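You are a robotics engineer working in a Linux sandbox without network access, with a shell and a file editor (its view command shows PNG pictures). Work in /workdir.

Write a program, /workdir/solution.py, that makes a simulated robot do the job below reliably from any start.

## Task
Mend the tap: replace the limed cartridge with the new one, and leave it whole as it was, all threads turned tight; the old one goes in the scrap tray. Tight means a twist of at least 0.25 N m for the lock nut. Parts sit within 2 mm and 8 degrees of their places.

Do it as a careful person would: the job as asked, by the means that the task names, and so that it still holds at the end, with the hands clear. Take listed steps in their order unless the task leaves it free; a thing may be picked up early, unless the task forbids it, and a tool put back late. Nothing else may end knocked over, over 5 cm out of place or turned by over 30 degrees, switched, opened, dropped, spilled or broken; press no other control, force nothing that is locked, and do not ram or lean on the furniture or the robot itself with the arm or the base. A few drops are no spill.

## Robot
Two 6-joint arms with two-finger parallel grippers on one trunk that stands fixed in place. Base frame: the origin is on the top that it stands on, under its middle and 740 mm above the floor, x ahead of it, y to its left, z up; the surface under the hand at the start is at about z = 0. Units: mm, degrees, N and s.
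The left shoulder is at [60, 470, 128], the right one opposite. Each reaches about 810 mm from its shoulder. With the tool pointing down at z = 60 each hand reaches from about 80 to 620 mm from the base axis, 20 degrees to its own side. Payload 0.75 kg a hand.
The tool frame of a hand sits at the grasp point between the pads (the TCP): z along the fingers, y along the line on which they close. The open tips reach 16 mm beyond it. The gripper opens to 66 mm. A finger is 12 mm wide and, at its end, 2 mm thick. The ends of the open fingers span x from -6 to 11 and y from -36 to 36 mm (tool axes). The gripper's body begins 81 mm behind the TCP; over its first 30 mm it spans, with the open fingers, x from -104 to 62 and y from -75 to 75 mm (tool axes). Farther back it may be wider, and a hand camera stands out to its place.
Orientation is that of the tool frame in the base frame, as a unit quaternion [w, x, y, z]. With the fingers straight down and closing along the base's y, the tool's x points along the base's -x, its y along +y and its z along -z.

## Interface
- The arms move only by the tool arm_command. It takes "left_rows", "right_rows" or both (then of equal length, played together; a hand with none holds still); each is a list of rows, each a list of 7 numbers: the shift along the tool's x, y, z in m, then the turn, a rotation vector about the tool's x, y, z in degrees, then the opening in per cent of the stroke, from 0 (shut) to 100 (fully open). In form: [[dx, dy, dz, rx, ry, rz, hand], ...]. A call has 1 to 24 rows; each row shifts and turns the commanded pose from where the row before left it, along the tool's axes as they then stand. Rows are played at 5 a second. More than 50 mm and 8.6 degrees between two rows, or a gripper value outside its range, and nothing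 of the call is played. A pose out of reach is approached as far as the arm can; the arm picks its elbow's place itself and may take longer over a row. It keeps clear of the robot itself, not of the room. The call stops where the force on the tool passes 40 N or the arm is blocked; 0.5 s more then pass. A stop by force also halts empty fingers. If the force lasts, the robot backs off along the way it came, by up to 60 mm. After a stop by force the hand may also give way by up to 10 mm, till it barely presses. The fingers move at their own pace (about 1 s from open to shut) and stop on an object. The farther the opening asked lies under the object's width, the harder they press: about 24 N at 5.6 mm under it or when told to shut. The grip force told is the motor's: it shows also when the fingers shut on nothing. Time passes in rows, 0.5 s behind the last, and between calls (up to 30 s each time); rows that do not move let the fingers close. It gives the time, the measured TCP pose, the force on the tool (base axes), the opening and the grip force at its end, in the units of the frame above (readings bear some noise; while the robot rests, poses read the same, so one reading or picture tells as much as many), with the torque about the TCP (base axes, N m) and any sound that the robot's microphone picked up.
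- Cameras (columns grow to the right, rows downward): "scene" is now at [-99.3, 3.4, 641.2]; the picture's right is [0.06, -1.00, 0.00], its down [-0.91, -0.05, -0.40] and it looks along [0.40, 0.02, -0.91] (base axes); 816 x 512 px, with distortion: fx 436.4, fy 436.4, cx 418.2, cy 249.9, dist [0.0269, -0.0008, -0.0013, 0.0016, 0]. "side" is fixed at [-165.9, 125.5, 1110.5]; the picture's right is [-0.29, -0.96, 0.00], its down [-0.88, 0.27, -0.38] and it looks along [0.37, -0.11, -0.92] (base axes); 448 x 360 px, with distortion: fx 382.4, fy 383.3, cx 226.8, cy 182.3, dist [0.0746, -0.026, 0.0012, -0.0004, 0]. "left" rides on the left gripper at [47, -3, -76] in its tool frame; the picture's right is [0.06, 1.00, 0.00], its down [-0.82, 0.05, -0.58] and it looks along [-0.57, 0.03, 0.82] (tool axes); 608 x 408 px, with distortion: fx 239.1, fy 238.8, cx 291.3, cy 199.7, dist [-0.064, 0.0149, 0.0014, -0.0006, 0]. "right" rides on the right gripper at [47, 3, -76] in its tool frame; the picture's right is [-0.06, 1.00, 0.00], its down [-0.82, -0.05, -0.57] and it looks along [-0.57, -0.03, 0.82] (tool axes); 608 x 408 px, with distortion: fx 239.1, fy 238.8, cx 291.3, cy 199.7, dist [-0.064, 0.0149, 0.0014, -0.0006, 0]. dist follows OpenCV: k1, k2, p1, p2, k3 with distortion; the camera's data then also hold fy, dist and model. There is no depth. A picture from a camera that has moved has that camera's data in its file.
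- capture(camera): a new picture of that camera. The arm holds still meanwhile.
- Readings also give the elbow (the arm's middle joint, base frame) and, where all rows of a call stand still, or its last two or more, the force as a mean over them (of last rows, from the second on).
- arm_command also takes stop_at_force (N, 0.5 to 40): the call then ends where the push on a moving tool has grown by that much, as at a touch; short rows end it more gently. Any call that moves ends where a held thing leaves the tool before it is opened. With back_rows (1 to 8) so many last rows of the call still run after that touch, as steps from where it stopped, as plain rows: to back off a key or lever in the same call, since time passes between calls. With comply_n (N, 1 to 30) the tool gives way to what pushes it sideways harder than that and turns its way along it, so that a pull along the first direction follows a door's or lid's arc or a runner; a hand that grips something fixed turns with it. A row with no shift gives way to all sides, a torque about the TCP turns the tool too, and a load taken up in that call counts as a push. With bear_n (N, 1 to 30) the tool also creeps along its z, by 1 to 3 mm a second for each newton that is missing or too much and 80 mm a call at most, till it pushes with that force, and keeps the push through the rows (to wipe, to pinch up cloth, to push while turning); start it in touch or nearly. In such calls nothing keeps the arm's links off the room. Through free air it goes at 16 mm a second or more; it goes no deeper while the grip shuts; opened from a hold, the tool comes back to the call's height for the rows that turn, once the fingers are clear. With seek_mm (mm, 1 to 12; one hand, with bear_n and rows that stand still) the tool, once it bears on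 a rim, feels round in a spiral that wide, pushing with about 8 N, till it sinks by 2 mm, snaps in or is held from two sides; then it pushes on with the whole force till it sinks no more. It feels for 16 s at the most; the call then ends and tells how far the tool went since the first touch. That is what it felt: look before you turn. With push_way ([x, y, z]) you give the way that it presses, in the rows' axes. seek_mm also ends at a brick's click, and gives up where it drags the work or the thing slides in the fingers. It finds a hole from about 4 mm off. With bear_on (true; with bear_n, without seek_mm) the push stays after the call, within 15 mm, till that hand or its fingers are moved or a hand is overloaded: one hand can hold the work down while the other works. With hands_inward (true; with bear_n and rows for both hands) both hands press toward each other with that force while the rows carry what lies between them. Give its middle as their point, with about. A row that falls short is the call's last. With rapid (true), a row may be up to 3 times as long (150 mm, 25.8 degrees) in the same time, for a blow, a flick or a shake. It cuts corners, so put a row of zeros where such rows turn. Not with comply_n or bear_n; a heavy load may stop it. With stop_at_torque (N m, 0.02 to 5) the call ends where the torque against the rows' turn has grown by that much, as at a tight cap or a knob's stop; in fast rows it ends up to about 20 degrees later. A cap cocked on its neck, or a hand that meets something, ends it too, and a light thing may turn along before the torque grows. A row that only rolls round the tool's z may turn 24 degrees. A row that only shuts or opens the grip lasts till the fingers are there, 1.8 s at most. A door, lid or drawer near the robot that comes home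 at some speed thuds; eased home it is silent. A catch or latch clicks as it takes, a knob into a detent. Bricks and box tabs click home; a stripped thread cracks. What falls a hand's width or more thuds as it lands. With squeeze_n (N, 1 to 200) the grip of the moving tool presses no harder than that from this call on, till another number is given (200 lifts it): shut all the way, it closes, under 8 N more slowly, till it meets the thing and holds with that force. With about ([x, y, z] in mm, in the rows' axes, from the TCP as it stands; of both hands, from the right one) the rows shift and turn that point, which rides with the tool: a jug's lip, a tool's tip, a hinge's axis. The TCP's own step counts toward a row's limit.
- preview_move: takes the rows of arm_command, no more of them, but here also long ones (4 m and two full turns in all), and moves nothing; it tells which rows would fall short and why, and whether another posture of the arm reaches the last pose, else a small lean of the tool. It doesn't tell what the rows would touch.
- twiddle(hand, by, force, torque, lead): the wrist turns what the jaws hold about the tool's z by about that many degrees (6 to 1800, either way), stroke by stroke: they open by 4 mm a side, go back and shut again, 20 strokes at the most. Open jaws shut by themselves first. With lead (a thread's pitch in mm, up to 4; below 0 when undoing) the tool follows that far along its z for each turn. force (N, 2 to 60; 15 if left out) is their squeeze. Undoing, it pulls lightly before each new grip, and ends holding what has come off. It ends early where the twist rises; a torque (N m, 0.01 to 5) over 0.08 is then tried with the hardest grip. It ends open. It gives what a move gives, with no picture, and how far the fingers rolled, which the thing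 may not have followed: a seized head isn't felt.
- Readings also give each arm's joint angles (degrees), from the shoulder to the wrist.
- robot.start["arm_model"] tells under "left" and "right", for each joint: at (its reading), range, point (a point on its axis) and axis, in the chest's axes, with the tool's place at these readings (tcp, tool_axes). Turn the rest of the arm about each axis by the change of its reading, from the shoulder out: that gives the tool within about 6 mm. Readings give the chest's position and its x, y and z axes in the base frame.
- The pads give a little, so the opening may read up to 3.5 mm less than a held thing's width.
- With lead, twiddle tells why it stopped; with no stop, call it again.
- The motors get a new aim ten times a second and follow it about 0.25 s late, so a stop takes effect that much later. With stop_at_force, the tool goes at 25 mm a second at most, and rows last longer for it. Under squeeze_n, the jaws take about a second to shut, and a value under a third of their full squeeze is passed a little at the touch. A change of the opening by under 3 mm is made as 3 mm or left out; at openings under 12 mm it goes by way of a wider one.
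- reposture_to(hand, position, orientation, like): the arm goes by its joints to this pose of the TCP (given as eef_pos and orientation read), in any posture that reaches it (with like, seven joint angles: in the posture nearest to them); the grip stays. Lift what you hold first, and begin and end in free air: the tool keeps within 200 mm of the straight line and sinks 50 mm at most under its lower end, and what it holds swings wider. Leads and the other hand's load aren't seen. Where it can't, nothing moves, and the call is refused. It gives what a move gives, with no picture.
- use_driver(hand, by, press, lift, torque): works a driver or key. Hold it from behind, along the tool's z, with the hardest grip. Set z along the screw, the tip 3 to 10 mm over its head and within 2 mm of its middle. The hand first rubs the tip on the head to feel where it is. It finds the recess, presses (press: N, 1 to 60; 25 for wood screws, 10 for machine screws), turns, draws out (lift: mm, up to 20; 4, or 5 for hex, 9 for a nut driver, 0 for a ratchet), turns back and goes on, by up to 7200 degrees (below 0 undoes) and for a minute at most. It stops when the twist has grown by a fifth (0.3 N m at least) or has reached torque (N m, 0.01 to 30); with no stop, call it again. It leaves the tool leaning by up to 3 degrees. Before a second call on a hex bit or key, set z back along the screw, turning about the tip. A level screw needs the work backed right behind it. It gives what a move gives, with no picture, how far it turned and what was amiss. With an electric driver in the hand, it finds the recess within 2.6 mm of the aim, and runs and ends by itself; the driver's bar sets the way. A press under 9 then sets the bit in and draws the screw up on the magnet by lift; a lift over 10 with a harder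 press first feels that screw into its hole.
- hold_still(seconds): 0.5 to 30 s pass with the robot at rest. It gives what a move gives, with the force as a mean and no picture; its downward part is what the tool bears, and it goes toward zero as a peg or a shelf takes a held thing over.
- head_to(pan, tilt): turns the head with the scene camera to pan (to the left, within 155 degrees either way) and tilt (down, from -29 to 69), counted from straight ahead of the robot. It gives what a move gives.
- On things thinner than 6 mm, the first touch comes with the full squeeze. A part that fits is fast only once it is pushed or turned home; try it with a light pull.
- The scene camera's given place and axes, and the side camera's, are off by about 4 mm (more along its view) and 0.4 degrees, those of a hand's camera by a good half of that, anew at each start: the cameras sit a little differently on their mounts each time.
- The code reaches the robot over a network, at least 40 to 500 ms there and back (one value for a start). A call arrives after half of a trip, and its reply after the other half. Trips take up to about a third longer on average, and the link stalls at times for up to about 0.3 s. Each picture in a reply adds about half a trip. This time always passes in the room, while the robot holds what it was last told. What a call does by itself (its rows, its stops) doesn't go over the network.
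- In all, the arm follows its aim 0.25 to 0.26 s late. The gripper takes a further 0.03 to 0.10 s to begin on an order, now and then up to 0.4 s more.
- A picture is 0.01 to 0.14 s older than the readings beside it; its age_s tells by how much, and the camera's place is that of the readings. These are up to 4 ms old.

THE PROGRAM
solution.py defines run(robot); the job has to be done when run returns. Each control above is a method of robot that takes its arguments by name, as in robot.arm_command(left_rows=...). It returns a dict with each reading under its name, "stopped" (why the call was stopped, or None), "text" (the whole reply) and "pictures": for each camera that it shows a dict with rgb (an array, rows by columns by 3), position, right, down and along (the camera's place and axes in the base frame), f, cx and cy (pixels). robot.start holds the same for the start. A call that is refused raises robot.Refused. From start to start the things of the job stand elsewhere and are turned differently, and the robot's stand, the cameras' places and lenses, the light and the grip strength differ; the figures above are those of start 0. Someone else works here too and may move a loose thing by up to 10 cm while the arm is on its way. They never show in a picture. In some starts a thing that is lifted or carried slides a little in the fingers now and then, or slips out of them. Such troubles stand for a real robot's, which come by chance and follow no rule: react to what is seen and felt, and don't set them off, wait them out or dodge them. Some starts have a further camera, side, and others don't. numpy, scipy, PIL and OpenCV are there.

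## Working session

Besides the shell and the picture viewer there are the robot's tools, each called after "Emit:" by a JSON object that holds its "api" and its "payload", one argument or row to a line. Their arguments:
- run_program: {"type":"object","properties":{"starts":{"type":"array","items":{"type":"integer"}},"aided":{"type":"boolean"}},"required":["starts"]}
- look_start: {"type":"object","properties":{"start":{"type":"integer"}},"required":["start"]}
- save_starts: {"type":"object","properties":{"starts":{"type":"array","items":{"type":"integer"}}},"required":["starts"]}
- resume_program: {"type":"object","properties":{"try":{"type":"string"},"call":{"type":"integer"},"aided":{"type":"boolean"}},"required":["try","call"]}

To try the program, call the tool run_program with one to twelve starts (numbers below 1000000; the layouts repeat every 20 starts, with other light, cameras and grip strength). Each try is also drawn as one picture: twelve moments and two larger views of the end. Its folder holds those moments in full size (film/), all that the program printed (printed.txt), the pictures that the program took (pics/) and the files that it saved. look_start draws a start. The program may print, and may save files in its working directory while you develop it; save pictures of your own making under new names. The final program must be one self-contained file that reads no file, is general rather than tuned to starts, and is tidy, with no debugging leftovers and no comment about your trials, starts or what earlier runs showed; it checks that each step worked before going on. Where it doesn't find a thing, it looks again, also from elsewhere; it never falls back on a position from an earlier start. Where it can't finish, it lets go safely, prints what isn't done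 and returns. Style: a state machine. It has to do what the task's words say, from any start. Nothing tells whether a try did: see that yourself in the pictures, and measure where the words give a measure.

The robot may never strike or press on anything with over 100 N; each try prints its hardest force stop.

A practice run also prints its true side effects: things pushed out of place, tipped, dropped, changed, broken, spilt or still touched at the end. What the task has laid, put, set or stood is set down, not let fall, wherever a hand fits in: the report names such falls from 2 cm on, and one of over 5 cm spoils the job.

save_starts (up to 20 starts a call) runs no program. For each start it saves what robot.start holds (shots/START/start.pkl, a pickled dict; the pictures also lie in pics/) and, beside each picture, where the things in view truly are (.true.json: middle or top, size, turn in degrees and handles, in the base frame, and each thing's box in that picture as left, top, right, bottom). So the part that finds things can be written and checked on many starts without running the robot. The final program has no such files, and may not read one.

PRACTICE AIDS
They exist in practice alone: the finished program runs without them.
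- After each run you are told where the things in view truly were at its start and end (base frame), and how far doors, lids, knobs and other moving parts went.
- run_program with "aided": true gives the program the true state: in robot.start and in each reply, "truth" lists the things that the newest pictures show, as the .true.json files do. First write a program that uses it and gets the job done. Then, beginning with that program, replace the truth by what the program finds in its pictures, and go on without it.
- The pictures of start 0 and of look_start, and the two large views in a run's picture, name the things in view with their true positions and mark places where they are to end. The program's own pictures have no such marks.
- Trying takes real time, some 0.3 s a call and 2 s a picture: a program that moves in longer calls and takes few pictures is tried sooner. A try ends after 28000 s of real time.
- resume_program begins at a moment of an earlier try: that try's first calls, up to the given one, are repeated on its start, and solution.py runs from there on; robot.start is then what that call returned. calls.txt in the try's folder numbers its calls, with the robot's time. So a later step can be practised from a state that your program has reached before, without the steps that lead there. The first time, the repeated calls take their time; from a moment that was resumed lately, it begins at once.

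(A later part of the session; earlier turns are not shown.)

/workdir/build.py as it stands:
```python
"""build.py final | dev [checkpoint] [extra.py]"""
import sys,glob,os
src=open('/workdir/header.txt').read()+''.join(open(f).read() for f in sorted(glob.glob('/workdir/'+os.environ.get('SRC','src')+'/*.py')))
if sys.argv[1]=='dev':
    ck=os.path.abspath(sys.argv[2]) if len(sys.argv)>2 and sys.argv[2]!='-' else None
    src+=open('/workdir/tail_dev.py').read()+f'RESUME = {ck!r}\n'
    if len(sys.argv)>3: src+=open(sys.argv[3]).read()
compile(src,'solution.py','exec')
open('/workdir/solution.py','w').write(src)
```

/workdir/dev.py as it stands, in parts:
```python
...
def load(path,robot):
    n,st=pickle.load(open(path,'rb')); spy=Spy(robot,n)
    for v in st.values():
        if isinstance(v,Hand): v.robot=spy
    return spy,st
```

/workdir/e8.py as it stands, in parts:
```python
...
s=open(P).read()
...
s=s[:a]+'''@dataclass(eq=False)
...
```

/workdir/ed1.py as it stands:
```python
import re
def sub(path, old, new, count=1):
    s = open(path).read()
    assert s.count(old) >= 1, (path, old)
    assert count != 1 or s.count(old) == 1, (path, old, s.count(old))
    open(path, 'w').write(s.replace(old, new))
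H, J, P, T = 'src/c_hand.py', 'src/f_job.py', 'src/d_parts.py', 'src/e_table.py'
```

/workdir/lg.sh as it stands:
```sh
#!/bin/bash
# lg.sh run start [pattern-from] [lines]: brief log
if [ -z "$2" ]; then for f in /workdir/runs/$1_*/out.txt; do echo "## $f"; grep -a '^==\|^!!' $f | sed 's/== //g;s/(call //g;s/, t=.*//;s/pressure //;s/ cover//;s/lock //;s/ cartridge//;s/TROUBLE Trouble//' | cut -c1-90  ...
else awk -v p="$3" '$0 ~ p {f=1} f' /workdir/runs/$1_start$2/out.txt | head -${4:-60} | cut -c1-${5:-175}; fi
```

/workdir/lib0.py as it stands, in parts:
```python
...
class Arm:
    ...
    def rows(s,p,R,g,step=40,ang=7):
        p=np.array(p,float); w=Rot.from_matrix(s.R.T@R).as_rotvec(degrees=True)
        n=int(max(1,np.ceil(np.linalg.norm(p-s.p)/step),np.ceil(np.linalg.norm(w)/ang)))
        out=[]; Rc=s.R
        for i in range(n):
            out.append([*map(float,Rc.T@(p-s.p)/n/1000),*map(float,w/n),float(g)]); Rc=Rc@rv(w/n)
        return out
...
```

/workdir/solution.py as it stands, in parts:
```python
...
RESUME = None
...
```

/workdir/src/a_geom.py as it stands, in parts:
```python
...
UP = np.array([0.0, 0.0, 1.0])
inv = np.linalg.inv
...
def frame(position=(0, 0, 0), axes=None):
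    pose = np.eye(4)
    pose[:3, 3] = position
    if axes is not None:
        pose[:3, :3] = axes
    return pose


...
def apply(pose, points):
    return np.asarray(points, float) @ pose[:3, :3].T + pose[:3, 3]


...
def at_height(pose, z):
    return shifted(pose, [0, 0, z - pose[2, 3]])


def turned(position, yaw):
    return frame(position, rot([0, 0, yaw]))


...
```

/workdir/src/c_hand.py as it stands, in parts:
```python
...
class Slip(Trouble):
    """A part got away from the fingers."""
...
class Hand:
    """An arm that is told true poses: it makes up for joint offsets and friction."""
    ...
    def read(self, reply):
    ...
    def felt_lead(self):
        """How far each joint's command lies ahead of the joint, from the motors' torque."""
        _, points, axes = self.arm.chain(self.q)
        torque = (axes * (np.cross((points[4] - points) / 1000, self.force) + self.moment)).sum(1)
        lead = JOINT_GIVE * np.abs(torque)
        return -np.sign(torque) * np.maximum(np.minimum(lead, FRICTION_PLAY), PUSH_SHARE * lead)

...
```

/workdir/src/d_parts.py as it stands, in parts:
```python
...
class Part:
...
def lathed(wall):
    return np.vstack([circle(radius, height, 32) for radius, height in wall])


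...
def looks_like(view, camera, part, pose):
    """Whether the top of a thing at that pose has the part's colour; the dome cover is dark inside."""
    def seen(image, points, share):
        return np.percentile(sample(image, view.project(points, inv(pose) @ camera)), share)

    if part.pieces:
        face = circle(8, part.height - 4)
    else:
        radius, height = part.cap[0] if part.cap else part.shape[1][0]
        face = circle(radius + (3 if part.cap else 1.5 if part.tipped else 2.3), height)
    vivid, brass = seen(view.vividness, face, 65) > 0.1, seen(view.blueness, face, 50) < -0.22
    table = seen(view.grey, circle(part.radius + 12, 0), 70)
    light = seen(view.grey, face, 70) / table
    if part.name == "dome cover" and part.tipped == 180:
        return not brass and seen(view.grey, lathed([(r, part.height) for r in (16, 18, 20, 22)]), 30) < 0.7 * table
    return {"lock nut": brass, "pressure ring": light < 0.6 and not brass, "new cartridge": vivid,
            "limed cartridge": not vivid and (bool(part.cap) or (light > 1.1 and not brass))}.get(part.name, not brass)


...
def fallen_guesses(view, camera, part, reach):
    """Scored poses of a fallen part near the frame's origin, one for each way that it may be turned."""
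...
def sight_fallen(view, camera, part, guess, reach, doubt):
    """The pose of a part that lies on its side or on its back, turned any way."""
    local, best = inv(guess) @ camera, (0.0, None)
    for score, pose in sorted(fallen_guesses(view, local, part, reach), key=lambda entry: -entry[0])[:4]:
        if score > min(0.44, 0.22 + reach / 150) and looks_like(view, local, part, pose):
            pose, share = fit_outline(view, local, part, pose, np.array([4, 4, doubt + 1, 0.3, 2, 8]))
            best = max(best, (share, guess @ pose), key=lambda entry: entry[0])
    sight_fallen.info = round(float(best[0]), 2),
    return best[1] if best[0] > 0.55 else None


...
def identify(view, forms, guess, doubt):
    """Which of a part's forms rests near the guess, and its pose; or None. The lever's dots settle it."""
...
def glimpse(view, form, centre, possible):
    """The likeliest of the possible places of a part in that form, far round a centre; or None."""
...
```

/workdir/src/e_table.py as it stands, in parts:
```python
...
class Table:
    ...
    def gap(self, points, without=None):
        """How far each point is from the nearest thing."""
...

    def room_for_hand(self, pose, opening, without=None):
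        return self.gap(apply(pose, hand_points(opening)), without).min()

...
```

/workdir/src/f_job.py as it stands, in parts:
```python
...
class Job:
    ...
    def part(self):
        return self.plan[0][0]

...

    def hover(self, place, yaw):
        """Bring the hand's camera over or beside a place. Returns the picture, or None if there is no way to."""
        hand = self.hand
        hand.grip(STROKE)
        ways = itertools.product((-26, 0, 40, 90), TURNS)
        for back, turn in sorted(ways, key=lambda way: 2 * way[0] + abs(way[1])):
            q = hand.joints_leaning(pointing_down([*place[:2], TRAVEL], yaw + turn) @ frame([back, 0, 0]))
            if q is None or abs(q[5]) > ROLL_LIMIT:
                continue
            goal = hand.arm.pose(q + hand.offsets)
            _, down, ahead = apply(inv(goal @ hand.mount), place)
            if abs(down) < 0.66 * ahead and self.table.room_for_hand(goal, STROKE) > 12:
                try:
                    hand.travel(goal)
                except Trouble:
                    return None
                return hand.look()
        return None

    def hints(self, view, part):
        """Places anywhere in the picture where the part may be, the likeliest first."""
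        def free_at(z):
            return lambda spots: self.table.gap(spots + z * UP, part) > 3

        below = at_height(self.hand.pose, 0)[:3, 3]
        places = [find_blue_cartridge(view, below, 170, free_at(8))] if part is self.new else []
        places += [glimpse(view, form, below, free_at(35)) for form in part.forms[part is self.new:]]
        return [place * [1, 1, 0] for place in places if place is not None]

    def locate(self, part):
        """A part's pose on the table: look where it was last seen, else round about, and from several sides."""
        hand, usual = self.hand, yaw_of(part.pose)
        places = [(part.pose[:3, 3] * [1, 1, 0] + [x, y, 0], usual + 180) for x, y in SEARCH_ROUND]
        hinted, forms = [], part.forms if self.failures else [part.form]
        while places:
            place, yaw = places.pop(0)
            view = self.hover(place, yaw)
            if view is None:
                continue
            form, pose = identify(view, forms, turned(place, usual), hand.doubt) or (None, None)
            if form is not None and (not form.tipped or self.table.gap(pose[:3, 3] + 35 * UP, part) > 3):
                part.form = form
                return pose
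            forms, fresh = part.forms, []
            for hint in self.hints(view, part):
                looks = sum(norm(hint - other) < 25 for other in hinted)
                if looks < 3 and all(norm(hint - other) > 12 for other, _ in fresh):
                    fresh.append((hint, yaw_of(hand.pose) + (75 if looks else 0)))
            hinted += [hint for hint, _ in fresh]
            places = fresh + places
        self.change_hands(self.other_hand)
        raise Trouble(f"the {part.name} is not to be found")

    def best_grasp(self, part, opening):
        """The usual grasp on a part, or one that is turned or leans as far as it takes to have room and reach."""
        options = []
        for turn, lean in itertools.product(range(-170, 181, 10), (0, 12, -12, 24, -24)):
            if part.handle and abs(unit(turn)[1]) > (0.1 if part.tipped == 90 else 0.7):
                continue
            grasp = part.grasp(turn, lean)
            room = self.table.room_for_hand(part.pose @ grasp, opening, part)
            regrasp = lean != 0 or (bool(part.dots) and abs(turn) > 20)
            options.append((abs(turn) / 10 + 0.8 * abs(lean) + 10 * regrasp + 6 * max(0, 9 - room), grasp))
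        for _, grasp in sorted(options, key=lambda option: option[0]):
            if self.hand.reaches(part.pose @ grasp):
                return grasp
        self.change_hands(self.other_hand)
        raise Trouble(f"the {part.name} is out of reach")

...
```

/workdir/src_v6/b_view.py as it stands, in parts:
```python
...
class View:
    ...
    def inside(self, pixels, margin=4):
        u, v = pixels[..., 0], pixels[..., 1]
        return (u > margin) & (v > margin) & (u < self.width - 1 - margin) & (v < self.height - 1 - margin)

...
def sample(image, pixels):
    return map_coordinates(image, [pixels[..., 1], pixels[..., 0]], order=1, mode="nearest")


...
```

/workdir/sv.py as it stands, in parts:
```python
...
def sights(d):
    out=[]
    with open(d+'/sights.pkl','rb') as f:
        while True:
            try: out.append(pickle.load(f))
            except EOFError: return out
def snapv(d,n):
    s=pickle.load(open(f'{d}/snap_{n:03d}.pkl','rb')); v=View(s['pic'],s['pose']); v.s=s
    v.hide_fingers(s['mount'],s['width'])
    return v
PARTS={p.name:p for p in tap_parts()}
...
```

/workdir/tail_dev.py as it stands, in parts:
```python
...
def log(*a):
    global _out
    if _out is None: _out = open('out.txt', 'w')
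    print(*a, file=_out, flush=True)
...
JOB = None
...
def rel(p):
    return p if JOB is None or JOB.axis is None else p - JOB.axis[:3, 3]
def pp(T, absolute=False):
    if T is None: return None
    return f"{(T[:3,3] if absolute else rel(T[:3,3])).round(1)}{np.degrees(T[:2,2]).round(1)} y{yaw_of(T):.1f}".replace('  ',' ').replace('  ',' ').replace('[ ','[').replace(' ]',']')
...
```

View /workdir/v/m.png

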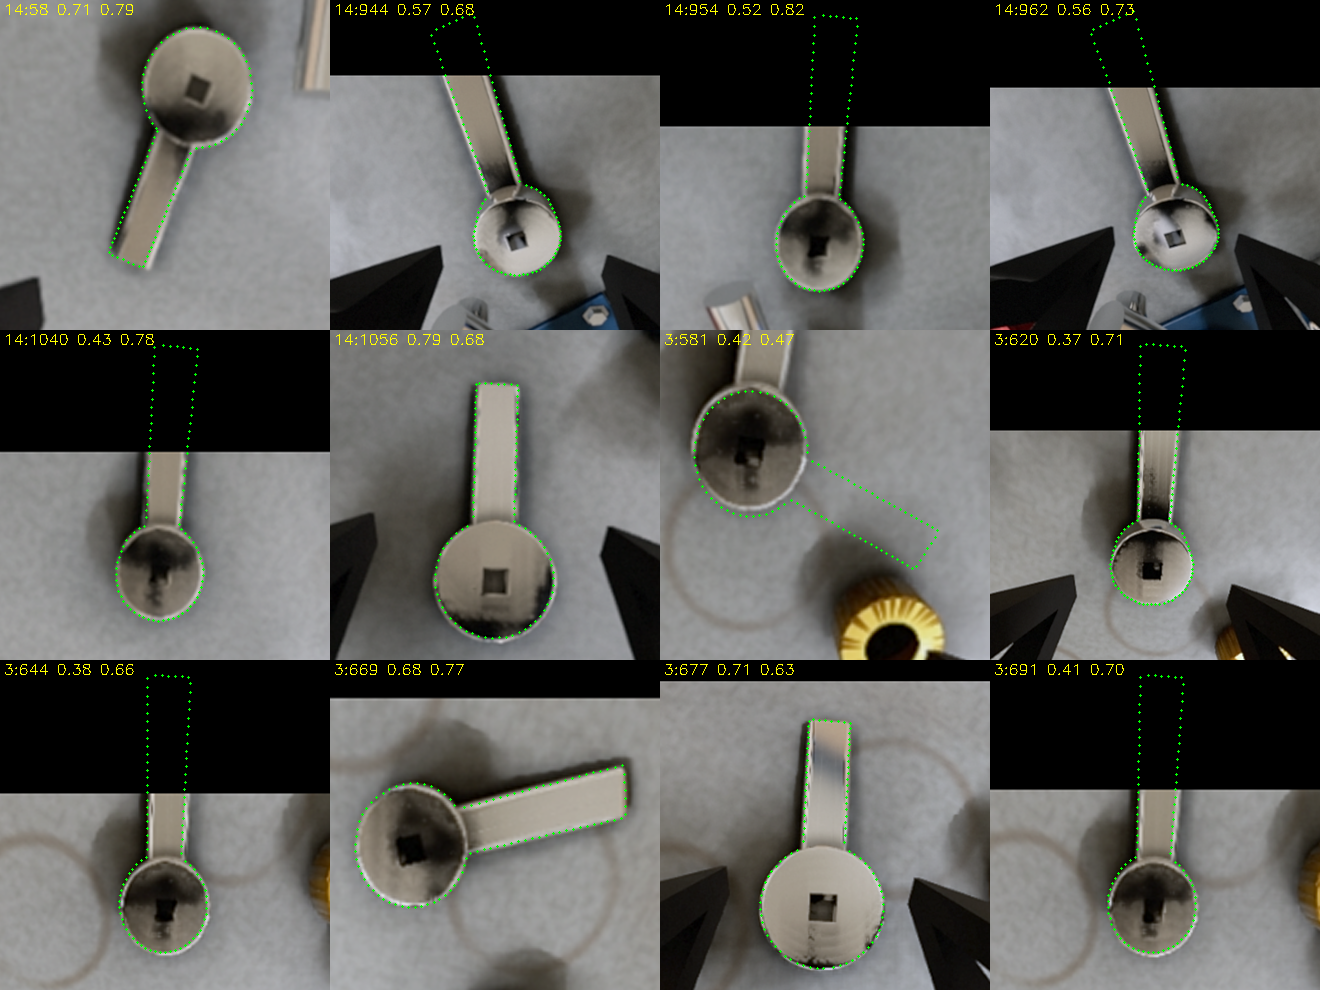

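```bash
cd /workdir && cat > e10.py <<'EOF'
from ed1 import *
sub(J, '''    def hover(self, place, yaw):''', '''    def hover(self, place, yaw, aside=-26):''')
sub(J, "key=lambda way: 2 * way[0] + abs(way[1])", "key=lambda way: 2 * abs(way[0] - aside) + abs(way[1])")
sub(J, '''            view = self.hover(place, yaw)
            if view is None:
                continue
            form, pose = identify(view, forms, turned(place, usual), hand.doubt) or (None, None)
            if form is not None and (not form.tipped or self.table.gap(pose[:3, 3] + 35 * UP, part) > 3):
''', '''            view = self.hover(place, yaw, 40 if any(form.handle > 0 for form in forms) else -26)
            if view is None:
                continue
            form, pose = identify(view, forms, turned(place, usual), hand.doubt) or (None, None)
            if form is not None and (form.dots or len(forms) == 1 or self.table.is_free_for(part, form, pose)):
''')
sub(J, "glimpse(view, form, below, free_at(35))", "glimpse(view, form, below, free_at(15))")
sub(T, '''    def room_for_hand(self''', '''    def is_free_for(self, part, form, pose):
        """Whether a part in that form could be there, and is not another thing mistaken for it."""
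        return self.gap(apply(at_height(pose, 15), np.linspace([0, 0, 0], [form.handle, 0, 0], 4)), part).min() > 0

    def room_for_hand(self''')
sub(J, '''            regrasp = lean != 0 or (bool(part.dots) and abs(turn) > 20)
            options.append((abs(turn) / 10 + 0.8 * abs(lean) + 10 * regrasp + 6 * max(0, 9 - room), grasp))
''', '''            eye = (frame(45 * UP) @ grasp @ self.hand.mount)[:3, 3]
            hidden = self.table.gap(apply(part.pose, np.linspace(part.height * UP, eye, 8)), part).min() < 5
            regrasp = lean != 0 or (bool(part.dots) and abs(turn) > 20)
            cost = abs(turn) / 10 + 0.8 * abs(lean) + 10 * regrasp + 30 * hidden + 6 * max(0, 9 - room)
            options.append((cost, grasp))
''')
sub(P, '''has the part's colour; the dome cover is dark inside."""''', '''has the part's colour; overturned, a hollow shows dark."""''')
sub(P, '''    if part.name == "dome cover" and part.tipped == 180:
        return not brass and seen(view.grey, lathed([(r, part.height) for r in (16, 18, 20, 22)]), 30) < 0.7 * table
''', '''    if part.tipped == 180 and part.name != "lock nut":
        hollow = lathed([(r, 26) for r in (1, 2, 3)] if part.pieces else [(r, part.height) for r in (16, 18, 20, 22)])
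        looks_like.dark = seen(view.grey, hollow, 30) / table
        return not (brass or vivid) and seen(view.grey, hollow, 30) < 0.7 * table
''')
EOF
python3 e10.py && cat > t47.py <<'EOF'
from sv import *
import multiprocessing as mp,re
R=pickle.load(open('fallen.pkl','rb')); form=PARTS['lever',180]
def one(r):
    d='runs/'+r[4]; name,n,cam,pn,a,k,res=[s for s in sights(d) if s[1]==r[5] and s[0]=='sight_fallen'][0]
    v=snapv(d,n); guess,reach,doubt=a; local=inv(guess)@v.pose
    score,pose=max(fallen_guesses(v,local,form,reach),key=lambda e:e[0]); like=looks_like(v,local,form,pose); dark=looks_like.dark
    return r[1],round(float(dark),2),round(float(score),2),sight_fallen(v,v.pose,form,*a) is not None,r[4][9:],n
if __name__=='__main__':
    with mp.Pool(2) as p: O=p.map(one,[r for r in R if r[0]=='lever'])
    print('true dark',sorted(o[1] for o in O if o[0])); print('true missed',[o[1:] for o in O if o[0] and not o[3]]); print('false passed',[o[1:] for o in O if not o[0] and o[3]])
EOF
python3 t47.py
```

```text
true dark [0.01, 0.01, 0.01, 0.01, 0.01, 0.01, 0.01, 0.02, 0.02, 0.03, 0.03, 0.03, 0.04, 0.08, 0.08, 0.09, 0.18, 0.2, 0.21, 0.22, 0.23, 0.23, 0.25, 0.28, 0.29, 0.38, 0.38, 0.47, 1.01]
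true missed [(0.38, 0.56, False, '14', 948), (0.08, 0.43, False, '14', 982), (0.08, 0.43, False, '14', 1040), (0.22, 0.42, False, '3', 581), (0.02, 0.38, False, '3', 644), (0.09, 0.38, False, '3', 652), (0.01, 0.39, False, '3', 683), (0.02, 0.41, False, '3', 691), (0.03, 0.44, False, '9', 395), (1.01, 0.4, False, '9', 412)]
false passed [(0.44, 0.46, True, '9', 609)]
```

```bash
cd /workdir && python3 - <<'EOF'
from ed1 import *
sub(T, "[form.handle, 0, 0], 4)), part).min() > 0", "[form.handle, 0, 0], 4)), part).min() > -8")
sub(P, "        looks_like.dark = seen(view.grey, hollow, 30) / table\n", "")
sub(P, "score > min(0.44, 0.22 + reach / 150)", "score > min(0.42, 0.2 + reach / 150)")
EOF
cat > x_any.py <<'EOF'
# practice only: lets chosen parts go at a random row of their way
import random
ANY = dict(rng=None, left={})
CARRIES = [('lever','table'),('dome cover','table'),('lock nut','table'),('pressure ring','table'),('limed cartridge','tray'),('new cartridge','tap'),('pressure ring','tap'),('lock nut','tap'),('dome cover','tap'),('lever','tap')]
_send2 = Hand.send
def send2(h, rows, **o):
    if h.load is not None and JOB.plan and 'bear_n' not in o and 'opening' not in o:
        if ANY['rng'] is None:
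            ANY['rng'] = rng = random.Random(int(JOB.axis[0, 3] * 1000) + SEED)
            if not RESUME: ANY['left'] = {c: rng.randint(1, 30) for c in rng.sample(CARRIES, COUNT)}
        key = (h.load.name, JOB.plan[0][1])
        if key in ANY['left']:
            k = ANY['left'][key]
            if k <= len(rows):
                del ANY['left'][key]; w = 100 * min(66, h.width + 5) / 66
                rs = [[*map(float, r), 0.0 if i < k else w] for i, r in enumerate(rows[:k + 2])][:22]
                h.read(h.robot.arm_command(**{f'{h.side}_rows': rs + [[0] * 6 + [w]] * 2}))
                h.lead = h.felt_lead(); log('!! DROP', h.load.name, pp(h.pose))
                raise Slip(f'dropped {key} at {rel(h.position).round()}')
            ANY['left'][key] -= len(rows)
    return _send2(h, rows, **o)
Hand.send = send2
SEED, COUNT = 0, 3
EOF
python3 build.py dev - x_any.py
```

```text
(no output)
```

Emit:
{"api": "run_program", "payload": {
  "starts": [20,21,22,23,24,25,26,27,28,29],
  "aided": true
}}

```text
start 20: the program ran to its end; ended at 901 s after 508 calls; force stops 0; side effects: none; picture: runs/053_start20/film.png
truly, at the start (base frame, mm): cartridge middle [274.0, 257.0, 40.0], turned 58.0 degrees; dome cover middle [238.0, 170.0, 95.0], turned -90.0 degrees; tap lever middle [204.0, 170.0, 132.0], turned -90.0 degrees; scrap tray top [226.0, -127.0, 4.0], turned -107.0 degrees; toilet roll middle [418.0, -450.0, 49.0], turned -11.0 degrees; leaflet middle [485.0, 219.0, 133.0], turned -103.0 degrees
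truly, at the end (base frame, mm): cartridge middle [238.0, 170.0, 93.0], turned -92.0 degrees; dome cover middle [238.0, 170.0, 95.0], turned -90.0 degrees; tap lever middle [204.0, 170.0, 132.0], turned -90.0 degrees; limed cartridge middle [223.0, -117.0, 44.0], turned -93.0 degrees; scrap tray top [226.0, -127.0, 4.0], turned -107.0 degrees; toilet roll middle [418.0, -450.0, 49.0], turned -11.0 degrees; leaflet middle [485.0, 219.0, 133.0], turned -103.0 degrees
The lever is on the table.
The dome cover is on the table.
Setback: dropped ('lock nut', 'table') at [ -3.   3. 173.].
The lock nut is on the table.
The pressure ring is on the table.
The limed cartridge is in the tray.
The new cartridge is on the tap.
The pressure ring is on the tap.
The lock nut is on the tap.
Setback: dropped ('dome cover', 'tap') at [ 97. 180.  76.].
The dome cover is on the tap.
Setback: dropped ('lever', 'tap') at [ -2.  -1. 162.].
The lever is on the tap.
The tap is mended.

start 21: the program ran to its end; ended at 960 s after 449 calls; force stops 0; side effects: mx limed was dropped, not set down; picture: runs/053_start21/film.png
truly, at the start (base frame, mm): cartridge middle [276.0, 255.0, 40.0], turned -128.0 degrees; dome cover middle [238.0, 120.0, 95.0], turned -90.0 degrees; tap lever middle [204.0, 120.0, 132.0], turned -90.0 degrees; scrap tray top [247.0, -105.0, 4.0], turned -116.0 degrees; toilet roll middle [418.0, -500.0, 49.0], turned -11.0 degrees; leaflet middle [469.0, 132.0, 133.0], turned -85.0 degrees; airer arm middle [498.0, -220.0, 6.0], turned 6.0 degrees
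truly, at the end (base frame, mm): cartridge middle [276.0, 255.0, 40.0], turned -128.0 degrees; pressure ring middle [70.0, 144.0, 5.0], turned -89.0 degrees; dome cover middle [190.0, 239.0, 19.0], turned -90.0 degrees; tap lever middle [98.0, 215.0, 17.0], turned -88.0 degrees; lock nut middle [303.0, 332.0, 15.0], turned -34.0 degrees; limed cartridge middle [154.0, 40.0, 40.0], turned -48.0 degrees; scrap tray top [247.0, -105.0, 4.0], turned -116.0 degrees; toilet roll middle [418.0, -500.0, 49.0], turned -11.0 degrees; airer arm middle [498.0, -220.0, 6.0], turned 6.0 degrees; leaflet middle [469.0, 132.0, 133.0], turned -85.0 degrees
Setback: dropped ('lever', 'table') at [ -1.   1. 158.].
The lever is on the table.
The dome cover is on the table.
Setback: dropped ('lock nut', 'table') at [ 69. 240. 183.].
The lock nut is on the table.
The pressure ring is on the table.
Setback: dropped ('limed cartridge', 'tray') at [-31. -36. 185.].
Setback: the limed cartridge is not to be found.
Setback: the limed cartridge is no longer where it was.
Setback: the limed cartridge is out of reach.
Setback: the limed cartridge is no longer where it was.
Setback: the limed cartridge is no longer where it was.
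Setback: the limed cartridge is no longer where it was.
Setback: the limed cartridge is not to be found.
Setback: the limed cartridge is no longer where it was.
Not done: limed cartridge to the tray, new cartridge to the tap, pressure ring to the tap, lock nut to the tap, dome cover to the tap, lever to the tap.

start 22: the program ran to its end; ended at 2144 s after 1021 calls; force stops 0; side effects: none; picture: runs/053_start22/film.png
truly, at the start (base frame, mm): cartridge middle [270.0, 116.0, 40.0], turned -53.0 degrees; dome cover middle [388.0, 70.0, 95.0], turned -90.0 degrees; tap lever middle [354.0, 70.0, 132.0], turned -90.0 degrees; scrap tray top [255.0, -80.0, 4.0], turned -121.0 degrees; scrap tray middle [255.0, -80.0, 15.0], turned -121.0 degrees; leaflet middle [635.0, 14.0, 133.0], turned -91.0 degrees
truly, at the end (base frame, mm): cartridge middle [393.0, 61.0, 103.0], turned 2.0 degrees; pressure ring middle [172.0, 189.0, 5.0], turned -106.0 degrees; dome cover middle [256.0, 249.0, 19.0], turned -89.0 degrees; tap lever middle [392.0, 237.0, 17.0], turned -90.0 degrees; lock nut middle [363.0, 334.0, 15.0], turned -34.0 degrees; limed cartridge middle [260.0, -76.0, 44.0], turned -92.0 degrees; scrap tray top [255.0, -80.0, 4.0], turned -121.0 degrees; toilet roll middle [568.0, -550.0, 49.0], turned -11.0 degrees
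The lever is on the table.
Setback: the fingers ran into the dome cover.
The dome cover is on the table.
Setback: dropped ('lock nut', 'table') at [-26. 263.  89.].
The lock nut is on the table.
The pressure ring is on the table.
The limed cartridge is in the tray.
Setback: dropped ('new cartridge', 'tap') at [ -3.  -2. 179.].
Setback: the new cartridge is not to be found.
Setback: the new cartridge is out of reach.
Setback: the new cartridge is no longer where it was.
Setback: something is in the way to the new cartridge.
Setback: the new cartridge is not to be found.
Setback: the new cartridge is out of reach.
Setback: the new cartridge is not to be found.
Setback: the new cartridge is out of reach.
Not done: new cartridge to the tap, pressure ring to the tap, lock nut to the tap, dome cover to the tap, lever to the tap.

start 23: the program ran to its end; ended at 886 s after 497 calls; force stops 0; side effects: none; picture: runs/053_start23/film.png
truly, at the start (base frame, mm): cartridge middle [199.0, 155.0, 40.0], turned 49.0 degrees; dome cover middle [338.0, 120.0, 95.0], turned -90.0 degrees; tap lever middle [304.0, 120.0, 132.0], turned -90.0 degrees; scrap tray top [249.0, -147.0, 4.0], turned -61.0 degrees; toilet roll middle [518.0, -500.0, 49.0], turned -11.0 degrees; leaflet middle [564.0, 68.0, 133.0], turned -98.0 degrees
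truly, at the end (base frame, mm): cartridge middle [338.0, 120.0, 93.0], turned -91.0 degrees; dome cover middle [337.0, 120.0, 95.0], turned -90.0 degrees; tap lever middle [304.0, 121.0, 132.0], turned -91.0 degrees; limed cartridge middle [251.0, -147.0, 44.0], turned -97.0 degrees; scrap tray top [249.0, -147.0, 4.0], turned -61.0 degrees; toilet roll middle [518.0, -500.0, 49.0], turned -11.0 degrees; scrap tray middle [249.0, -147.0, 15.0], turned -61.0 degrees
The lever is on the table.
Setback: dropped ('dome cover', 'table') at [ -1.  -0. 123.].
The dome cover is on the table.
Setback: dropped ('lock nut', 'table') at [-13. 240.  92.].
The lock nut is on the table.
The pressure ring is on the table.
The limed cartridge is in the tray.
The new cartridge is on the tap.
Setback: dropped ('pressure ring', 'tap') at [-122.  -83.   89.].
The pressure ring is on the tap.
The lock nut is on the tap.
The dome cover is on the tap.
The lever is on the tap.
The tap is mended.

start 24: the program ran to its end; ended at 1232 s after 653 calls; force stops 0; side effects: none; picture: runs/053_start24/film.png
truly, at the start (base frame, mm): cartridge middle [414.0, 127.0, 40.0], turned 58.0 degrees; dome cover middle [338.0, 20.0, 95.0], turned -90.0 degrees; tap lever middle [304.0, 20.0, 132.0], turned -90.0 degrees; scrap tray top [236.0, -158.0, 4.0], turned -121.0 degrees; scrap tray middle [236.0, -158.0, 15.0], turned -121.0 degrees; leaflet middle [606.0, 2.0, 133.0], turned -101.0 degrees
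truly, at the end (base frame, mm): cartridge middle [338.0, 20.0, 93.0], turned -91.0 degrees; dome cover middle [337.0, 20.0, 95.0], turned -164.0 degrees; tap lever middle [304.0, 21.0, 132.0], turned -91.0 degrees; limed cartridge middle [245.0, -165.0, 44.0], turned -88.0 degrees; scrap tray top [236.0, -158.0, 4.0], turned -121.0 degrees; toilet roll middle [518.0, -600.0, 49.0], turned -11.0 degrees; scrap tray middle [236.0, -158.0, 15.0], turned -121.0 degrees; airer arm middle [598.0, -320.0, 6.0], turned 6.0 degrees
The lever is on the table.
The dome cover is on the table.
The lock nut is on the table.
The pressure ring is on the table.
The limed cartridge is in the tray.
Setback: dropped ('new cartridge', 'tap') at [ 41.  56. 178.].
Setback: the new cartridge is no longer where it was.
Setback: the new cartridge has yet to be stood up.
The new cartridge is on the tap.
The pressure ring is on the tap.
The lock nut is on the tap.
Setback: dropped ('dome cover', 'tap') at [-17. 124. 181.].
The dome cover is on the tap.
Setback: dropped ('lever', 'tap') at [-90. 131. 101.].
The lever is on the tap.
The tap is mended.

start 25: the program ran to its end; ended at 698 s after 377 calls; force stops 0; side effects: none; picture: runs/053_start25/film.png
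truly, at the start (base frame, mm): cartridge middle [145.0, 218.0, 40.0], turned 123.0 degrees; dome cover middle [238.0, 170.0, 95.0], turned -90.0 degrees; tap lever middle [204.0, 170.0, 132.0], turned -90.0 degrees; scrap tray top [151.0, -110.0, 4.0], turned -93.0 degrees; toilet roll middle [418.0, -450.0, 49.0], turned -11.0 degrees; leaflet middle [468.0, 186.0, 133.0], turned -97.0 degrees
truly, at the end (base frame, mm): cartridge middle [57.0, 121.0, 18.0], turned -121.0 degrees; pressure ring middle [289.0, 47.0, 5.0], turned -90.0 degrees; dome cover middle [313.0, 302.0, 19.0], turned -90.0 degrees; tap lever middle [294.0, 422.0, 17.0], turned -104.0 degrees; lock nut middle [216.0, 39.0, 15.0], turned -33.0 degrees; limed cartridge middle [151.0, -111.0, 44.0], turned -82.0 degrees; scrap tray top [151.0, -110.0, 4.0], turned -93.0 degrees; toilet roll middle [418.0, -450.0, 49.0], turned -11.0 degrees; leaflet middle [468.0, 186.0, 133.0], turned -97.0 degrees
Setback: dropped ('lever', 'table') at [ 73. 133. 183.].
The lever is on the table.
The dome cover is on the table.
The lock nut is on the table.
The pressure ring is on the table.
The limed cartridge is in the tray.
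Setback: dropped ('new cartridge', 'tap') at [-82.  43. 180.].
Setback: the new cartridge has yet to be stood up.
Setback: the new cartridge is no longer where it was.
Setback: the new cartridge is no longer where it was.
Setback: the new cartridge is no longer where it was.
Setback: the new cartridge is no longer where it was.
Setback: the new cartridge is no longer where it was.
Setback: the new cartridge is no longer where it was.
Setback: the new cartridge is no longer where it was.
Not done: new cartridge to the tap, pressure ring to the tap, lock nut to the tap, dome cover to the tap, lever to the tap.

start 26: the program ran to its end; ended at 1457 s after 816 calls; force stops 0; side effects: none; picture: runs/053_start26/film.png
truly, at the start (base frame, mm): cartridge middle [94.0, 196.0, 40.0], turned -95.0 degrees; dome cover middle [188.0, 70.0, 95.0], turned -90.0 degrees; tap lever middle [154.0, 70.0, 132.0], turned -90.0 degrees; scrap tray top [91.0, -208.0, 4.0], turned -79.0 degrees; toilet roll middle [368.0, -550.0, 49.0], turned -11.0 degrees; leaflet middle [424.0, -1.0, 133.0], turned -81.0 degrees; airer arm middle [448.0, -270.0, 6.0], turned 6.0 degrees
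truly, at the end (base frame, mm): cartridge middle [188.0, 70.0, 93.0], turned -90.0 degrees; dome cover middle [189.0, 71.0, 95.0], turned -131.0 degrees; tap lever middle [279.0, 322.0, 18.0], turned -137.0 degrees; limed cartridge middle [98.0, -206.0, 44.0], turned -94.0 degrees; scrap tray top [91.0, -208.0, 4.0], turned -79.0 degrees; toilet roll middle [368.0, -550.0, 49.0], turned -11.0 degrees; airer arm middle [448.0, -270.0, 6.0], turned 6.0 degrees; scrap tray middle [91.0, -208.0, 15.0], turned -79.0 degrees
The lever is on the table.
Setback: dropped ('dome cover', 'table') at [131. 251. 183.].
The dome cover is on the table.
The lock nut is on the table.
The pressure ring is on the table.
The limed cartridge is in the tray.
Setback: dropped ('new cartridge', 'tap') at [-95. 128. 181.].
Setback: the new cartridge has yet to be stood up.
The new cartridge is on the tap.
The pressure ring is on the tap.
The lock nut is on the tap.
The dome cover is on the tap.
Setback: the lever is no longer where it was.
Setback: the lever is no longer where it was.
Setback: dropped ('lever', 'tap') at [  5. 145. 159.].
Setback: the lever is no longer where it was.
Setback: the lever is no longer where it was.
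Setback: the lever is no longer where it was.
Setback: the lever is no longer where it was.
Setback: the lever is not to be found.
Setback: something is in the way to the lever.
Not done: lever to the tap.

start 27: the program ran to its end; ended at 414 s after 240 calls; force stops 0; side effects: none; picture: runs/053_start27/film.png
truly, at the start (base frame, mm): cartridge middle [195.0, 272.0, 40.0], turned -146.0 degrees; dome cover middle [288.0, 120.0, 95.0], turned -90.0 degrees; tap lever middle [254.0, 120.0, 132.0], turned -90.0 degrees; scrap tray top [219.0, -97.0, 4.0], turned -109.0 degrees; toilet roll middle [468.0, -500.0, 49.0], turned -11.0 degrees; leaflet middle [523.0, 124.0, 133.0], turned -98.0 degrees
truly, at the end (base frame, mm): cartridge middle [195.0, 272.0, 40.0], turned -146.0 degrees; pressure ring middle [380.0, 332.0, 46.0], turned -92.0 degrees; dome cover middle [312.0, 276.0, 19.0], turned -90.0 degrees; tap lever middle [413.0, 417.0, 17.0], turned -172.0 degrees; lock nut middle [95.0, 193.0, 15.0], turned -33.0 degrees; limed cartridge middle [381.0, 332.0, 40.0], turned -89.0 degrees; scrap tray top [219.0, -97.0, 4.0], turned -109.0 degrees; leaflet middle [523.0, 124.0, 133.0], turned -98.0 degrees; toilet roll middle [468.0, -500.0, 49.0], turned -11.0 degrees
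Setback: dropped ('lever', 'table') at [ 85. 142. 184.].
The lever is on the table.
The dome cover is on the table.
The lock nut is on the table.
Setback: dropped ('pressure ring', 'table') at [ -3.   3. 183.].
Setback: the fingers missed the pressure ring.
Setback: the fingers missed the pressure ring.
Setback: the fingers missed the pressure ring.
Setback: something lies where the pressure ring was to stand.
Setback: something lies where the pressure ring was to stand.
Setback: something lies where the pressure ring was to stand.
Setback: something lies where the pressure ring was to stand.
Setback: something lies where the pressure ring was to stand.
Not done: pressure ring to the table, limed cartridge to the tray, new cartridge to the tap, pressure ring to the tap, lock nut to the tap, dome cover to the tap, lever to the tap.
Setback: something lies where the pressure ring was to stand.

start 28: the program ran to its end; ended at 802 s after 468 calls; force stops 0; side effects: none; picture: runs/053_start28/film.png
truly, at the start (base frame, mm): cartridge middle [293.0, 163.0, 40.0], turned 29.0 degrees; dome cover middle [188.0, 70.0, 95.0], turned -90.0 degrees; tap lever middle [154.0, 70.0, 132.0], turned -90.0 degrees; scrap tray top [21.0, -180.0, 4.0], turned -129.0 degrees; leaflet middle [443.0, 102.0, 133.0], turned -90.0 degrees; airer arm middle [448.0, -270.0, 6.0], turned 6.0 degrees; scrap tray middle [21.0, -180.0, 15.0], turned -129.0 degrees
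truly, at the end (base frame, mm): cartridge middle [188.0, 70.0, 93.0], turned -93.0 degrees; pressure ring middle [189.0, 70.0, 100.0], turned -101.0 degrees; dome cover middle [265.0, 273.0, 19.0], turned -90.0 degrees; tap lever middle [123.0, 212.0, 17.0], turned -90.0 degrees; lock nut middle [77.0, -2.0, 24.0], turned -154.0 degrees; limed cartridge middle [11.0, -161.0, 44.0], turned -84.0 degrees; scrap tray top [21.0, -180.0, 4.0], turned -129.0 degrees; toilet roll middle [368.0, -550.0, 49.0], turned -11.0 degrees; airer arm middle [448.0, -270.0, 6.0], turned 6.0 degrees; leaflet middle [443.0, 102.0, 133.0], turned -90.0 degrees
The lever is on the table.
The dome cover is on the table.
Setback: dropped ('lock nut', 'table') at [  6. -38. 187.].
The lock nut is on the table.
Setback: dropped ('pressure ring', 'table') at [ 15. 168. 141.].
The pressure ring is on the table.
Setback: the limed cartridge is no longer where it was.
The limed cartridge is in the tray.
The new cartridge is on the tap.
Setback: dropped ('pressure ring', 'tap') at [  5.  56. 180.].
The pressure ring is on the tap.
Setback: something is in the way to the lock nut.
Setback: the lock nut is no longer where it was.
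Setback: something is in the way to the lock nut.
Setback: the lock nut is no longer where it was.
Setback: something is in the way to the lock nut.
Setback: something is in the way to the lock nut.
Setback: the lock nut is no longer where it was.
Setback: something is in the way to the lock nut.
Setback: the lock nut is no longer where it was.
Not done: lock nut to the tap, dome cover to the tap, lever to the tap.

start 29: the program ran to its end; ended at 1137 s after 533 calls; force stops 1, the hardest at 70 N; side effects: mx limed was dropped, not set down; picture: runs/053_start29/film.png
truly, at the start (base frame, mm): cartridge middle [340.0, 116.0, 40.0], turned 75.0 degrees; dome cover middle [238.0, 170.0, 95.0], turned -90.0 degrees; tap lever middle [204.0, 170.0, 132.0], turned -90.0 degrees; scrap tray top [231.0, -19.0, 4.0], turned -109.0 degrees; toilet roll middle [418.0, -450.0, 49.0], turned -11.0 degrees; leaflet middle [529.0, 116.0, 133.0], turned -87.0 degrees
truly, at the end (base frame, mm): cartridge middle [340.0, 116.0, 40.0], turned 75.0 degrees; pressure ring middle [73.0, 207.0, 5.0], turned -89.0 degrees; dome cover middle [385.0, 375.0, 19.0], turned -90.0 degrees; tap lever middle [292.0, 315.0, 17.0], turned -91.0 degrees; lock nut middle [385.0, 229.0, 15.0], turned -33.0 degrees; limed cartridge middle [238.0, -37.0, 22.0], turned -100.0 degrees; scrap tray top [233.0, -20.0, 4.0], turned -110.0 degrees; toilet roll middle [418.0, -450.0, 49.0], turned -11.0 degrees; leaflet middle [519.0, 143.0, 133.0], turned -89.0 degrees
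The lever is on the table.
The dome cover is on the table.
Setback: dropped ('lock nut', 'table') at [146.  58.  33.].
The lock nut is on the table.
The pressure ring is on the table.
Setback: dropped ('limed cartridge', 'tray') at [ -3. -62. 183.].
Setback: the limed cartridge is no longer where it was.
Setback: the limed cartridge is no longer where it was.
Setback: the limed cartridge is not to be found.
Setback: the limed cartridge is no longer where it was.
Setback: the limed cartridge is no longer where it was.
Setback: the limed cartridge is no longer where it was.
Setback: the limed cartridge is no longer where it was.
Setback: the limed cartridge is not to be found.
Not done: limed cartridge to the tray, new cartridge to the tap, pressure ring to the tap, lock nut to the tap, dome cover to the tap, lever to the tap.
```

```bash
cd /workdir && grep -a -n -B3 -A3 'STOP' runs/053_start29/out.txt | grep -a -v 'sforce\|sight\|storque\|Mz=0.[2-9]' | sed 's/  */ /g' | cut -c1-230 | tail -12; grep -a -A60 '== search_table limed' runs/053_start29/out.txt | grep -a -v '^ \[' | sed 's/  */ /g' | cut -c1-110 | head -24
```

```text
--
615- [425] r24 [317.7 -340.4 179.4][6.6 4.1] y43.6 F=[8 4 1] Mz=-0.1 w=66.0 
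616- [426] r24 [315.8 -327.9 179.2][7.8 5.] y-171.9 F=[ 1 1 -2] Mz=-0.1 w=66.0 
617- [427] r1 [314.9 -328.4 184.6][8.1 5.1] y-171.8 F=[-6 -3 -4] Mz=-0.1 w=66.0 
620- [431] LOOK limed cartridge=[ 2.3 -205.7 22. ]/-100.0/t90
--
780- identify None
782- [529] r1 opening=66 [379.3 -591.6 179.9][1.9 0.3] y-142.3 F=[-7 0 -1] Mz=-0.11 w=66.0 
783: [530] r24 [392.5 -603.8 185.4][5.9 0.] y-98.9 F=[ 0 -1 1] Mz=0.08 w=66.0 STOP row 10 (right hand): the force on the tool passed its l {'stops so far': '1, the hardest at 70 N', 'stopped in row 10 (right hand)': 'the force on 
784- [531] r24 [84.6 -638.4 287.5][1.1 0.1] y38.8 F=[4 1 3] Mz=-0.05 w=66.0 {'stops so far': '1, the hardest at 70 N'}
785- [532] r2 [71.4 -639.7 291.1][0.5 0.2] y44.7 F=[5 0 3] Mz=-0.1 w=66.0 {'stops so far': '1, the hardest at 70 N'}
786-!! TROUBLE Trouble the limed cartridge is not to be found
== search_table limed cartridge (call 161, t=282)
 [165] LOOK limed cartridge=[ 2.3 -205.7 22. ]/-100.0/t90
 sight_cartridge limed cartridge: None (0.69,)
 sight_fallen limed cartridge: None (0.41,)
 identify None
 sight_cartridge limed cartridge: None (0.77,)
 [169] LOOK limed cartridge=[ 2.3 -205.7 22. ]/-100.0/t90
 sight_cartridge limed cartridge: None (0.0,)
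 sight_fallen limed cartridge: None (0.37,)
 identify None
 sight_cartridge limed cartridge: None (0.0,)
 [173] LOOK limed cartridge=[ 2.3 -205.7 22. ]/-100.0/t90
 sight_cartridge limed cartridge: None (0.58,)
 sight_fallen limed cartridge: None (0.0,)
 identify None
 sight_cartridge limed cartridge: [24.1 -188.2 1.7][5.6 6.2] y-17.8 (0.91,)
 [177] LOOK limed cartridge=[ 2.3 -205.7 22. ]/-100.0/t90
 sight_cartridge limed cartridge: None (0.8,)
 sight_fallen limed cartridge: None (0.0,)
 identify None
 sight_cartridge limed cartridge: None (0.65,)
 [181] LOOK limed cartridge=[ 2.3 -205.7 22. ]/-100.0/t90
 sight_cartridge limed cartridge: None (0.73,)
 sight_fallen limed cartridge: None (0.53,)
```

```bash
cd /workdir && for s in "21 search_table.limed" "25 park.new" "26 fetch.lever"; do set -- $s; echo "## $1"; grep -a -A400 "== $2" runs/053_start$1/out.txt | grep -a -v '^ \[\|None$\|(0.0,)' | sed 's/  */ /g;s/ cartridge//g' | cut -c1-100 | head -22; done
```

```text
## 21
== search_table limed (call 187, t=361)
 [191] LOOK limed=[-86.8 -77.3 40. ]/-48.0/t180
 sight_cartridge limed: None (0.79,)
 sight_cartridge limed: None (0.77,)
 [195] LOOK limed=[-86.8 -77.3 40. ]/-48.0/t180
 sight_cartridge limed: None (0.7,)
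 sight_cartridge limed: None (0.79,)
 [199] LOOK limed=[-86.8 -77.3 40. ]/-48.0/t180
 sight_cartridge limed: None (0.73,)
 [203] LOOK limed=[-86.8 -77.3 40. ]/-48.0/t180
 sight_cartridge limed: None (0.61,)
 sight_cartridge limed: None (0.78,)
 [207] LOOK limed=[-86.8 -77.3 40. ]/-48.0/t180
 sight_cartridge limed: [18.6 -21.8 -0.4][-6.4 0.6] y-135.3 (1.0,)
 [211] LOOK limed=[-86.8 -77.3 40. ]/-48.0/t180
 sight_cartridge limed: None (0.6,)
 sight_cartridge limed: None (0.57,)
 [215] LOOK limed=[-86.8 -77.3 40. ]/-48.0/t180
 sight_cartridge limed: None (0.84,)
 [219] LOOK limed=[-86.8 -77.3 40. ]/-48.0/t180
 sight_cartridge limed: None (0.72,)
 sight_fallen limed: None (0.46,)
## 25
== park new (call 277, t=484)
!! TROUBLE Trouble the new has yet to be stood up
== recover new (call 287, t=512)
== fetch new (call 288, t=514)
 [293] LOOK=[-177.7 -50.8 18. ]/-121.0/t90
 sight_cartridge new: None (0.58,)
 sight_fallen new: [-166.4 -58.9 -3.1][-1. 0.7] y148.9 (0.77,)
 identify tipped 90
 [298] LOOK=[-177.7 -50.8 18. ]/-121.0/t90
 sight_fallen new: [-166.7 -58.3 0.2][1.6 -1.] y-31.2 (0.78,)
!! TROUBLE Trouble the new is no longer where it was
== recover new (call 298, t=538)
== fetch new (call 300, t=543)
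 [304] LOOK=[-177.7 -50.8 18. ]/-121.0/t90
 sight_cartridge new: None (0.71,)
 sight_fallen new: [-167. -58.6 0.6][0.8 -0.5] y-30.8 (0.8,)
 identify tipped 90
 [309] LOOK=[-177.7 -50.8 18. ]/-121.0/t90
 sight_fallen new: [-165.9 -58.6 -1.1][1.3 -0.8] y-31.0 (0.6,)
 [313] LOOK=[-177.7 -50.8 18. ]/-121.0/t90
 sight_fallen new: None (0.48,)
!! TROUBLE Trouble the new is no longer where it was
## 26
== fetch lever (call 523, t=902)
 [528] LOOK tap lever=[ 22.4 175.7 17. ]/-90.0/t0
 sight_dots lever: [62.1 177. -0.2][0. 0.] y-0.1
 identify tipped 0
 [532] LOOK tap lever=[-31.6 136.7 17. ]/-81.0/t0
!! TROUBLE Trouble the lever is no longer where it was
== recover lever (call 532, t=917)
== fetch lever (call 534, t=922)
 [538] LOOK tap lever=[-31.6 136.7 17. ]/-81.0/t0
 sight_fallen lever: [32.1 160.7 0.4][0. -0.] y-175.9 (0.58,)
 identify tipped 180
 [543] LOOK tap lever=[-31.6 136.7 17. ]/-81.0/t0
!! TROUBLE Trouble the lever is no longer where it was
== recover lever (call 543, t=941)
== fetch lever (call 545, t=945)
 [549] LOOK tap lever=[-31.6 136.7 17. ]/-81.0/t0
 sight_dots lever: [6.6 143.3 0.][0. 0.] y9.9
 identify tipped 0
 [554] LOOK tap lever=[-31.6 136.7 17. ]/-81.0/t0
 sight_dots lever: [6.5 144.1 -1.2][0. 0.] y9.5
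 [558] LOOK tap lever=[-31.6 136.7 17. ]/-81.0/t0
 sight_dots lever: [6.5 144.2 -0.6][0. 0.] y9.3
```

```bash
cd /workdir && ./lg.sh 053 22 '== pull dome' 12 150 | sed 's/  */ /g;s/{.*//'; ./lg.sh 053 27 'DROP pressure' 22 150 | sed 's/  */ /g;s/{.*//'; grep -a -A400 "== search_table lever" runs/053_start26/out.txt | grep -a -v '^ \[\|None$\|(0.0,)' | sed 's/  */ /g;s/ cartridge//g' | cut -c1-100 | head -10; grep -a LOOK runs/053_start27/out.txt | tail -12 | head -4; python3 - <<'EOF'
import cv2,numpy as np
a=cv2.imread('/workdir/start0/pics/000_scene.png'); b=cv2.imread('/workdir/start0/pics/000_side.png')
cv2.imwrite('/workdir/v/m.png',np.hstack([a,cv2.resize(b,(637,512))]))
EOF
```

```text
== pull dome cover (call 46, t=78)
 [47] l1 opening=71 [35.4 166.5 179.1][1. -0.] y-180.0 F=[-1 0 -2] Mz=0.02 w=65.8 
 [48] l7 [-2.4 1. 184.8][0.7 -0.] y180.0 F=[-6 8 -3] Mz=-0.1 w=65.8 
 [49] l3 [-0. -2.2 151.1][-0.1 0.4] y-179.9 F=[1 0 3] Mz=0.07 w=65.8 
 [50] l5 sforce=12 [-2.1 1.5 104.1][-0.7 0.7] y-179.9 F=[ 5 -7 1] Mz=0.07 w=65.8 
!! TROUBLE Trouble the fingers ran into the dome cover
== recover dome cover (call 50, t=86)
 [51] l1 opening=79.8 [-1.8 1.5 104.2][-0.7 0.6] y-179.9 F=[ 4 -4 0] Mz=0.07 w=65.8 
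 [52] l9 [-1. 0.5 184.8][-0.4 0.3] y-179.9 F=[-6 7 -2] Mz=0.02 w=65.8 
== pull dome cover (call 52, t=89)
 [53] l1 opening=71 [-0.9 0.6 184.7][-0.4 0.2] y-179.9 F=[-5 3 -2] Mz=0.05 w=65.8 
 [54] l3 [-1.7 -1.2 149.][-0.3 0.3] y-180.0 F=[ 7 -8 1] Mz=-0.08 w=65.8 
!! DROP pressure ring [-2.8 2.8 183.5][-0.1 1.] y-179.9
!! TROUBLE Slip dropped ('pressure ring', 'table') at [ -3. 3. 183.]
== after_slip pressure ring (call 144, t=240)
 [145] l1 opening=0 [-2.7 1.4 183.7][0. 0.6] y-179.9 F=[ 1 -3 1] Mz=0.04 w=0.0 
 [146] l1 opening=40 [-3. 1.3 183.8][-0.1 0.6] y-179.9 F=[ 0 -2 0] Mz=0.04 w=40.0 
 [147] l2 [-2.9 1.4 195.9][-0.2 0.8] y-179.9 F=[ 0 1 -4] Mz=-0.02 w=40.0 
== search_tap pressure ring (call 147, t=244)
== pull pressure ring (call 147, t=244)
 [148] l4 [1.3 -0. 161.9][0.4 -0.3] y-179.8 F=[ 0 -1 2] Mz=0.07 w=40.0 
 [150] LOOK pressure ring=[ -0.5 3.6 115. ]/-93.0/t29
 sight_dots limed cartridge: [5.6 -15.3 50.9][0. 0.] y-84.0
 [151] l1 opening=52 [-4.5 15.7 163.6][0.1 -0.4] y-179.7 F=[ 0 -1 2] Mz=0.05 w=52.0 
 [152] l1 [-6.9 16. 150.8][-0.2 0.] y-179.7 F=[ 1 -2 2] Mz=-0.03 w=52.0 
 [153] l4 sforce=12 [-7.5 15.9 119.7][0.1 0.2] y-179.8 F=[ 1 -2 2] Mz=-0.06 w=52.0 
 [154] l2 [-7.6 15.3 117.1][0.1 0.3] y-179.8 F=[ 0 -1 2] Mz=-0.11 w=52.0 
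 [155] l2 [-8. 15.8 114.1][0.1 0.3] y-179.8 F=[ 2 -2 2] Mz=-0.07 w=52.0 
 [156] l1 opening=0 [-6.6 16.7 114.3][0.2 0.3] y-179.6 F=[-1 1 2] Mz=0.05 w=30.4 
!! TROUBLE Trouble the fingers missed the pressure ring
== recover pressure ring (call 156, t=254)
 [157] l1 opening=44.4 [-6.4 16. 114.3][0.2 0.1] y-179.6 F=[ 1 -2 0] Mz=0.02 w=44.5 
 [158] l8 [-7.2 17.6 178.][0. 0.6] y-179.6 F=[ 0 1 -3] Mz=0.03 w=44.5 
== pull pressure ring (call 158, t=258)
== search_table lever (call 567, t=984)
 [571] LOOK tap lever=[ 86.4 249.7 18. ]/-137.0/t90
 [575] LOOK tap lever=[ 86.4 249.7 18. ]/-137.0/t90
 sight_fallen lever: None (0.35,)
 [579] LOOK tap lever=[ 86.4 249.7 18. ]/-137.0/t90
 sight_fallen lever: None (0.42,)
 sight_dots lever: [-60.4 -11.7 0.4][0. 0.] y178.7
 [583] LOOK tap lever=[ 86.4 249.7 18. ]/-137.0/t90
 sight_fallen lever: None (0.41,)
 [587] LOOK tap lever=[ 86.4 249.7 18. ]/-137.0/t90
  [133] LOOK pressure ring=[ -0.6   0.4 100. ]/-90.0/t0
  [143] LOOK pressure ring=[ -0.5   2.6 124. ]/-90.0/t0
  [150] LOOK pressure ring=[ -0.5   3.6 115. ]/-93.0/t29
  [161] LOOK pressure ring=[ -6.   17.9 115. ]/-92.0/t23
```

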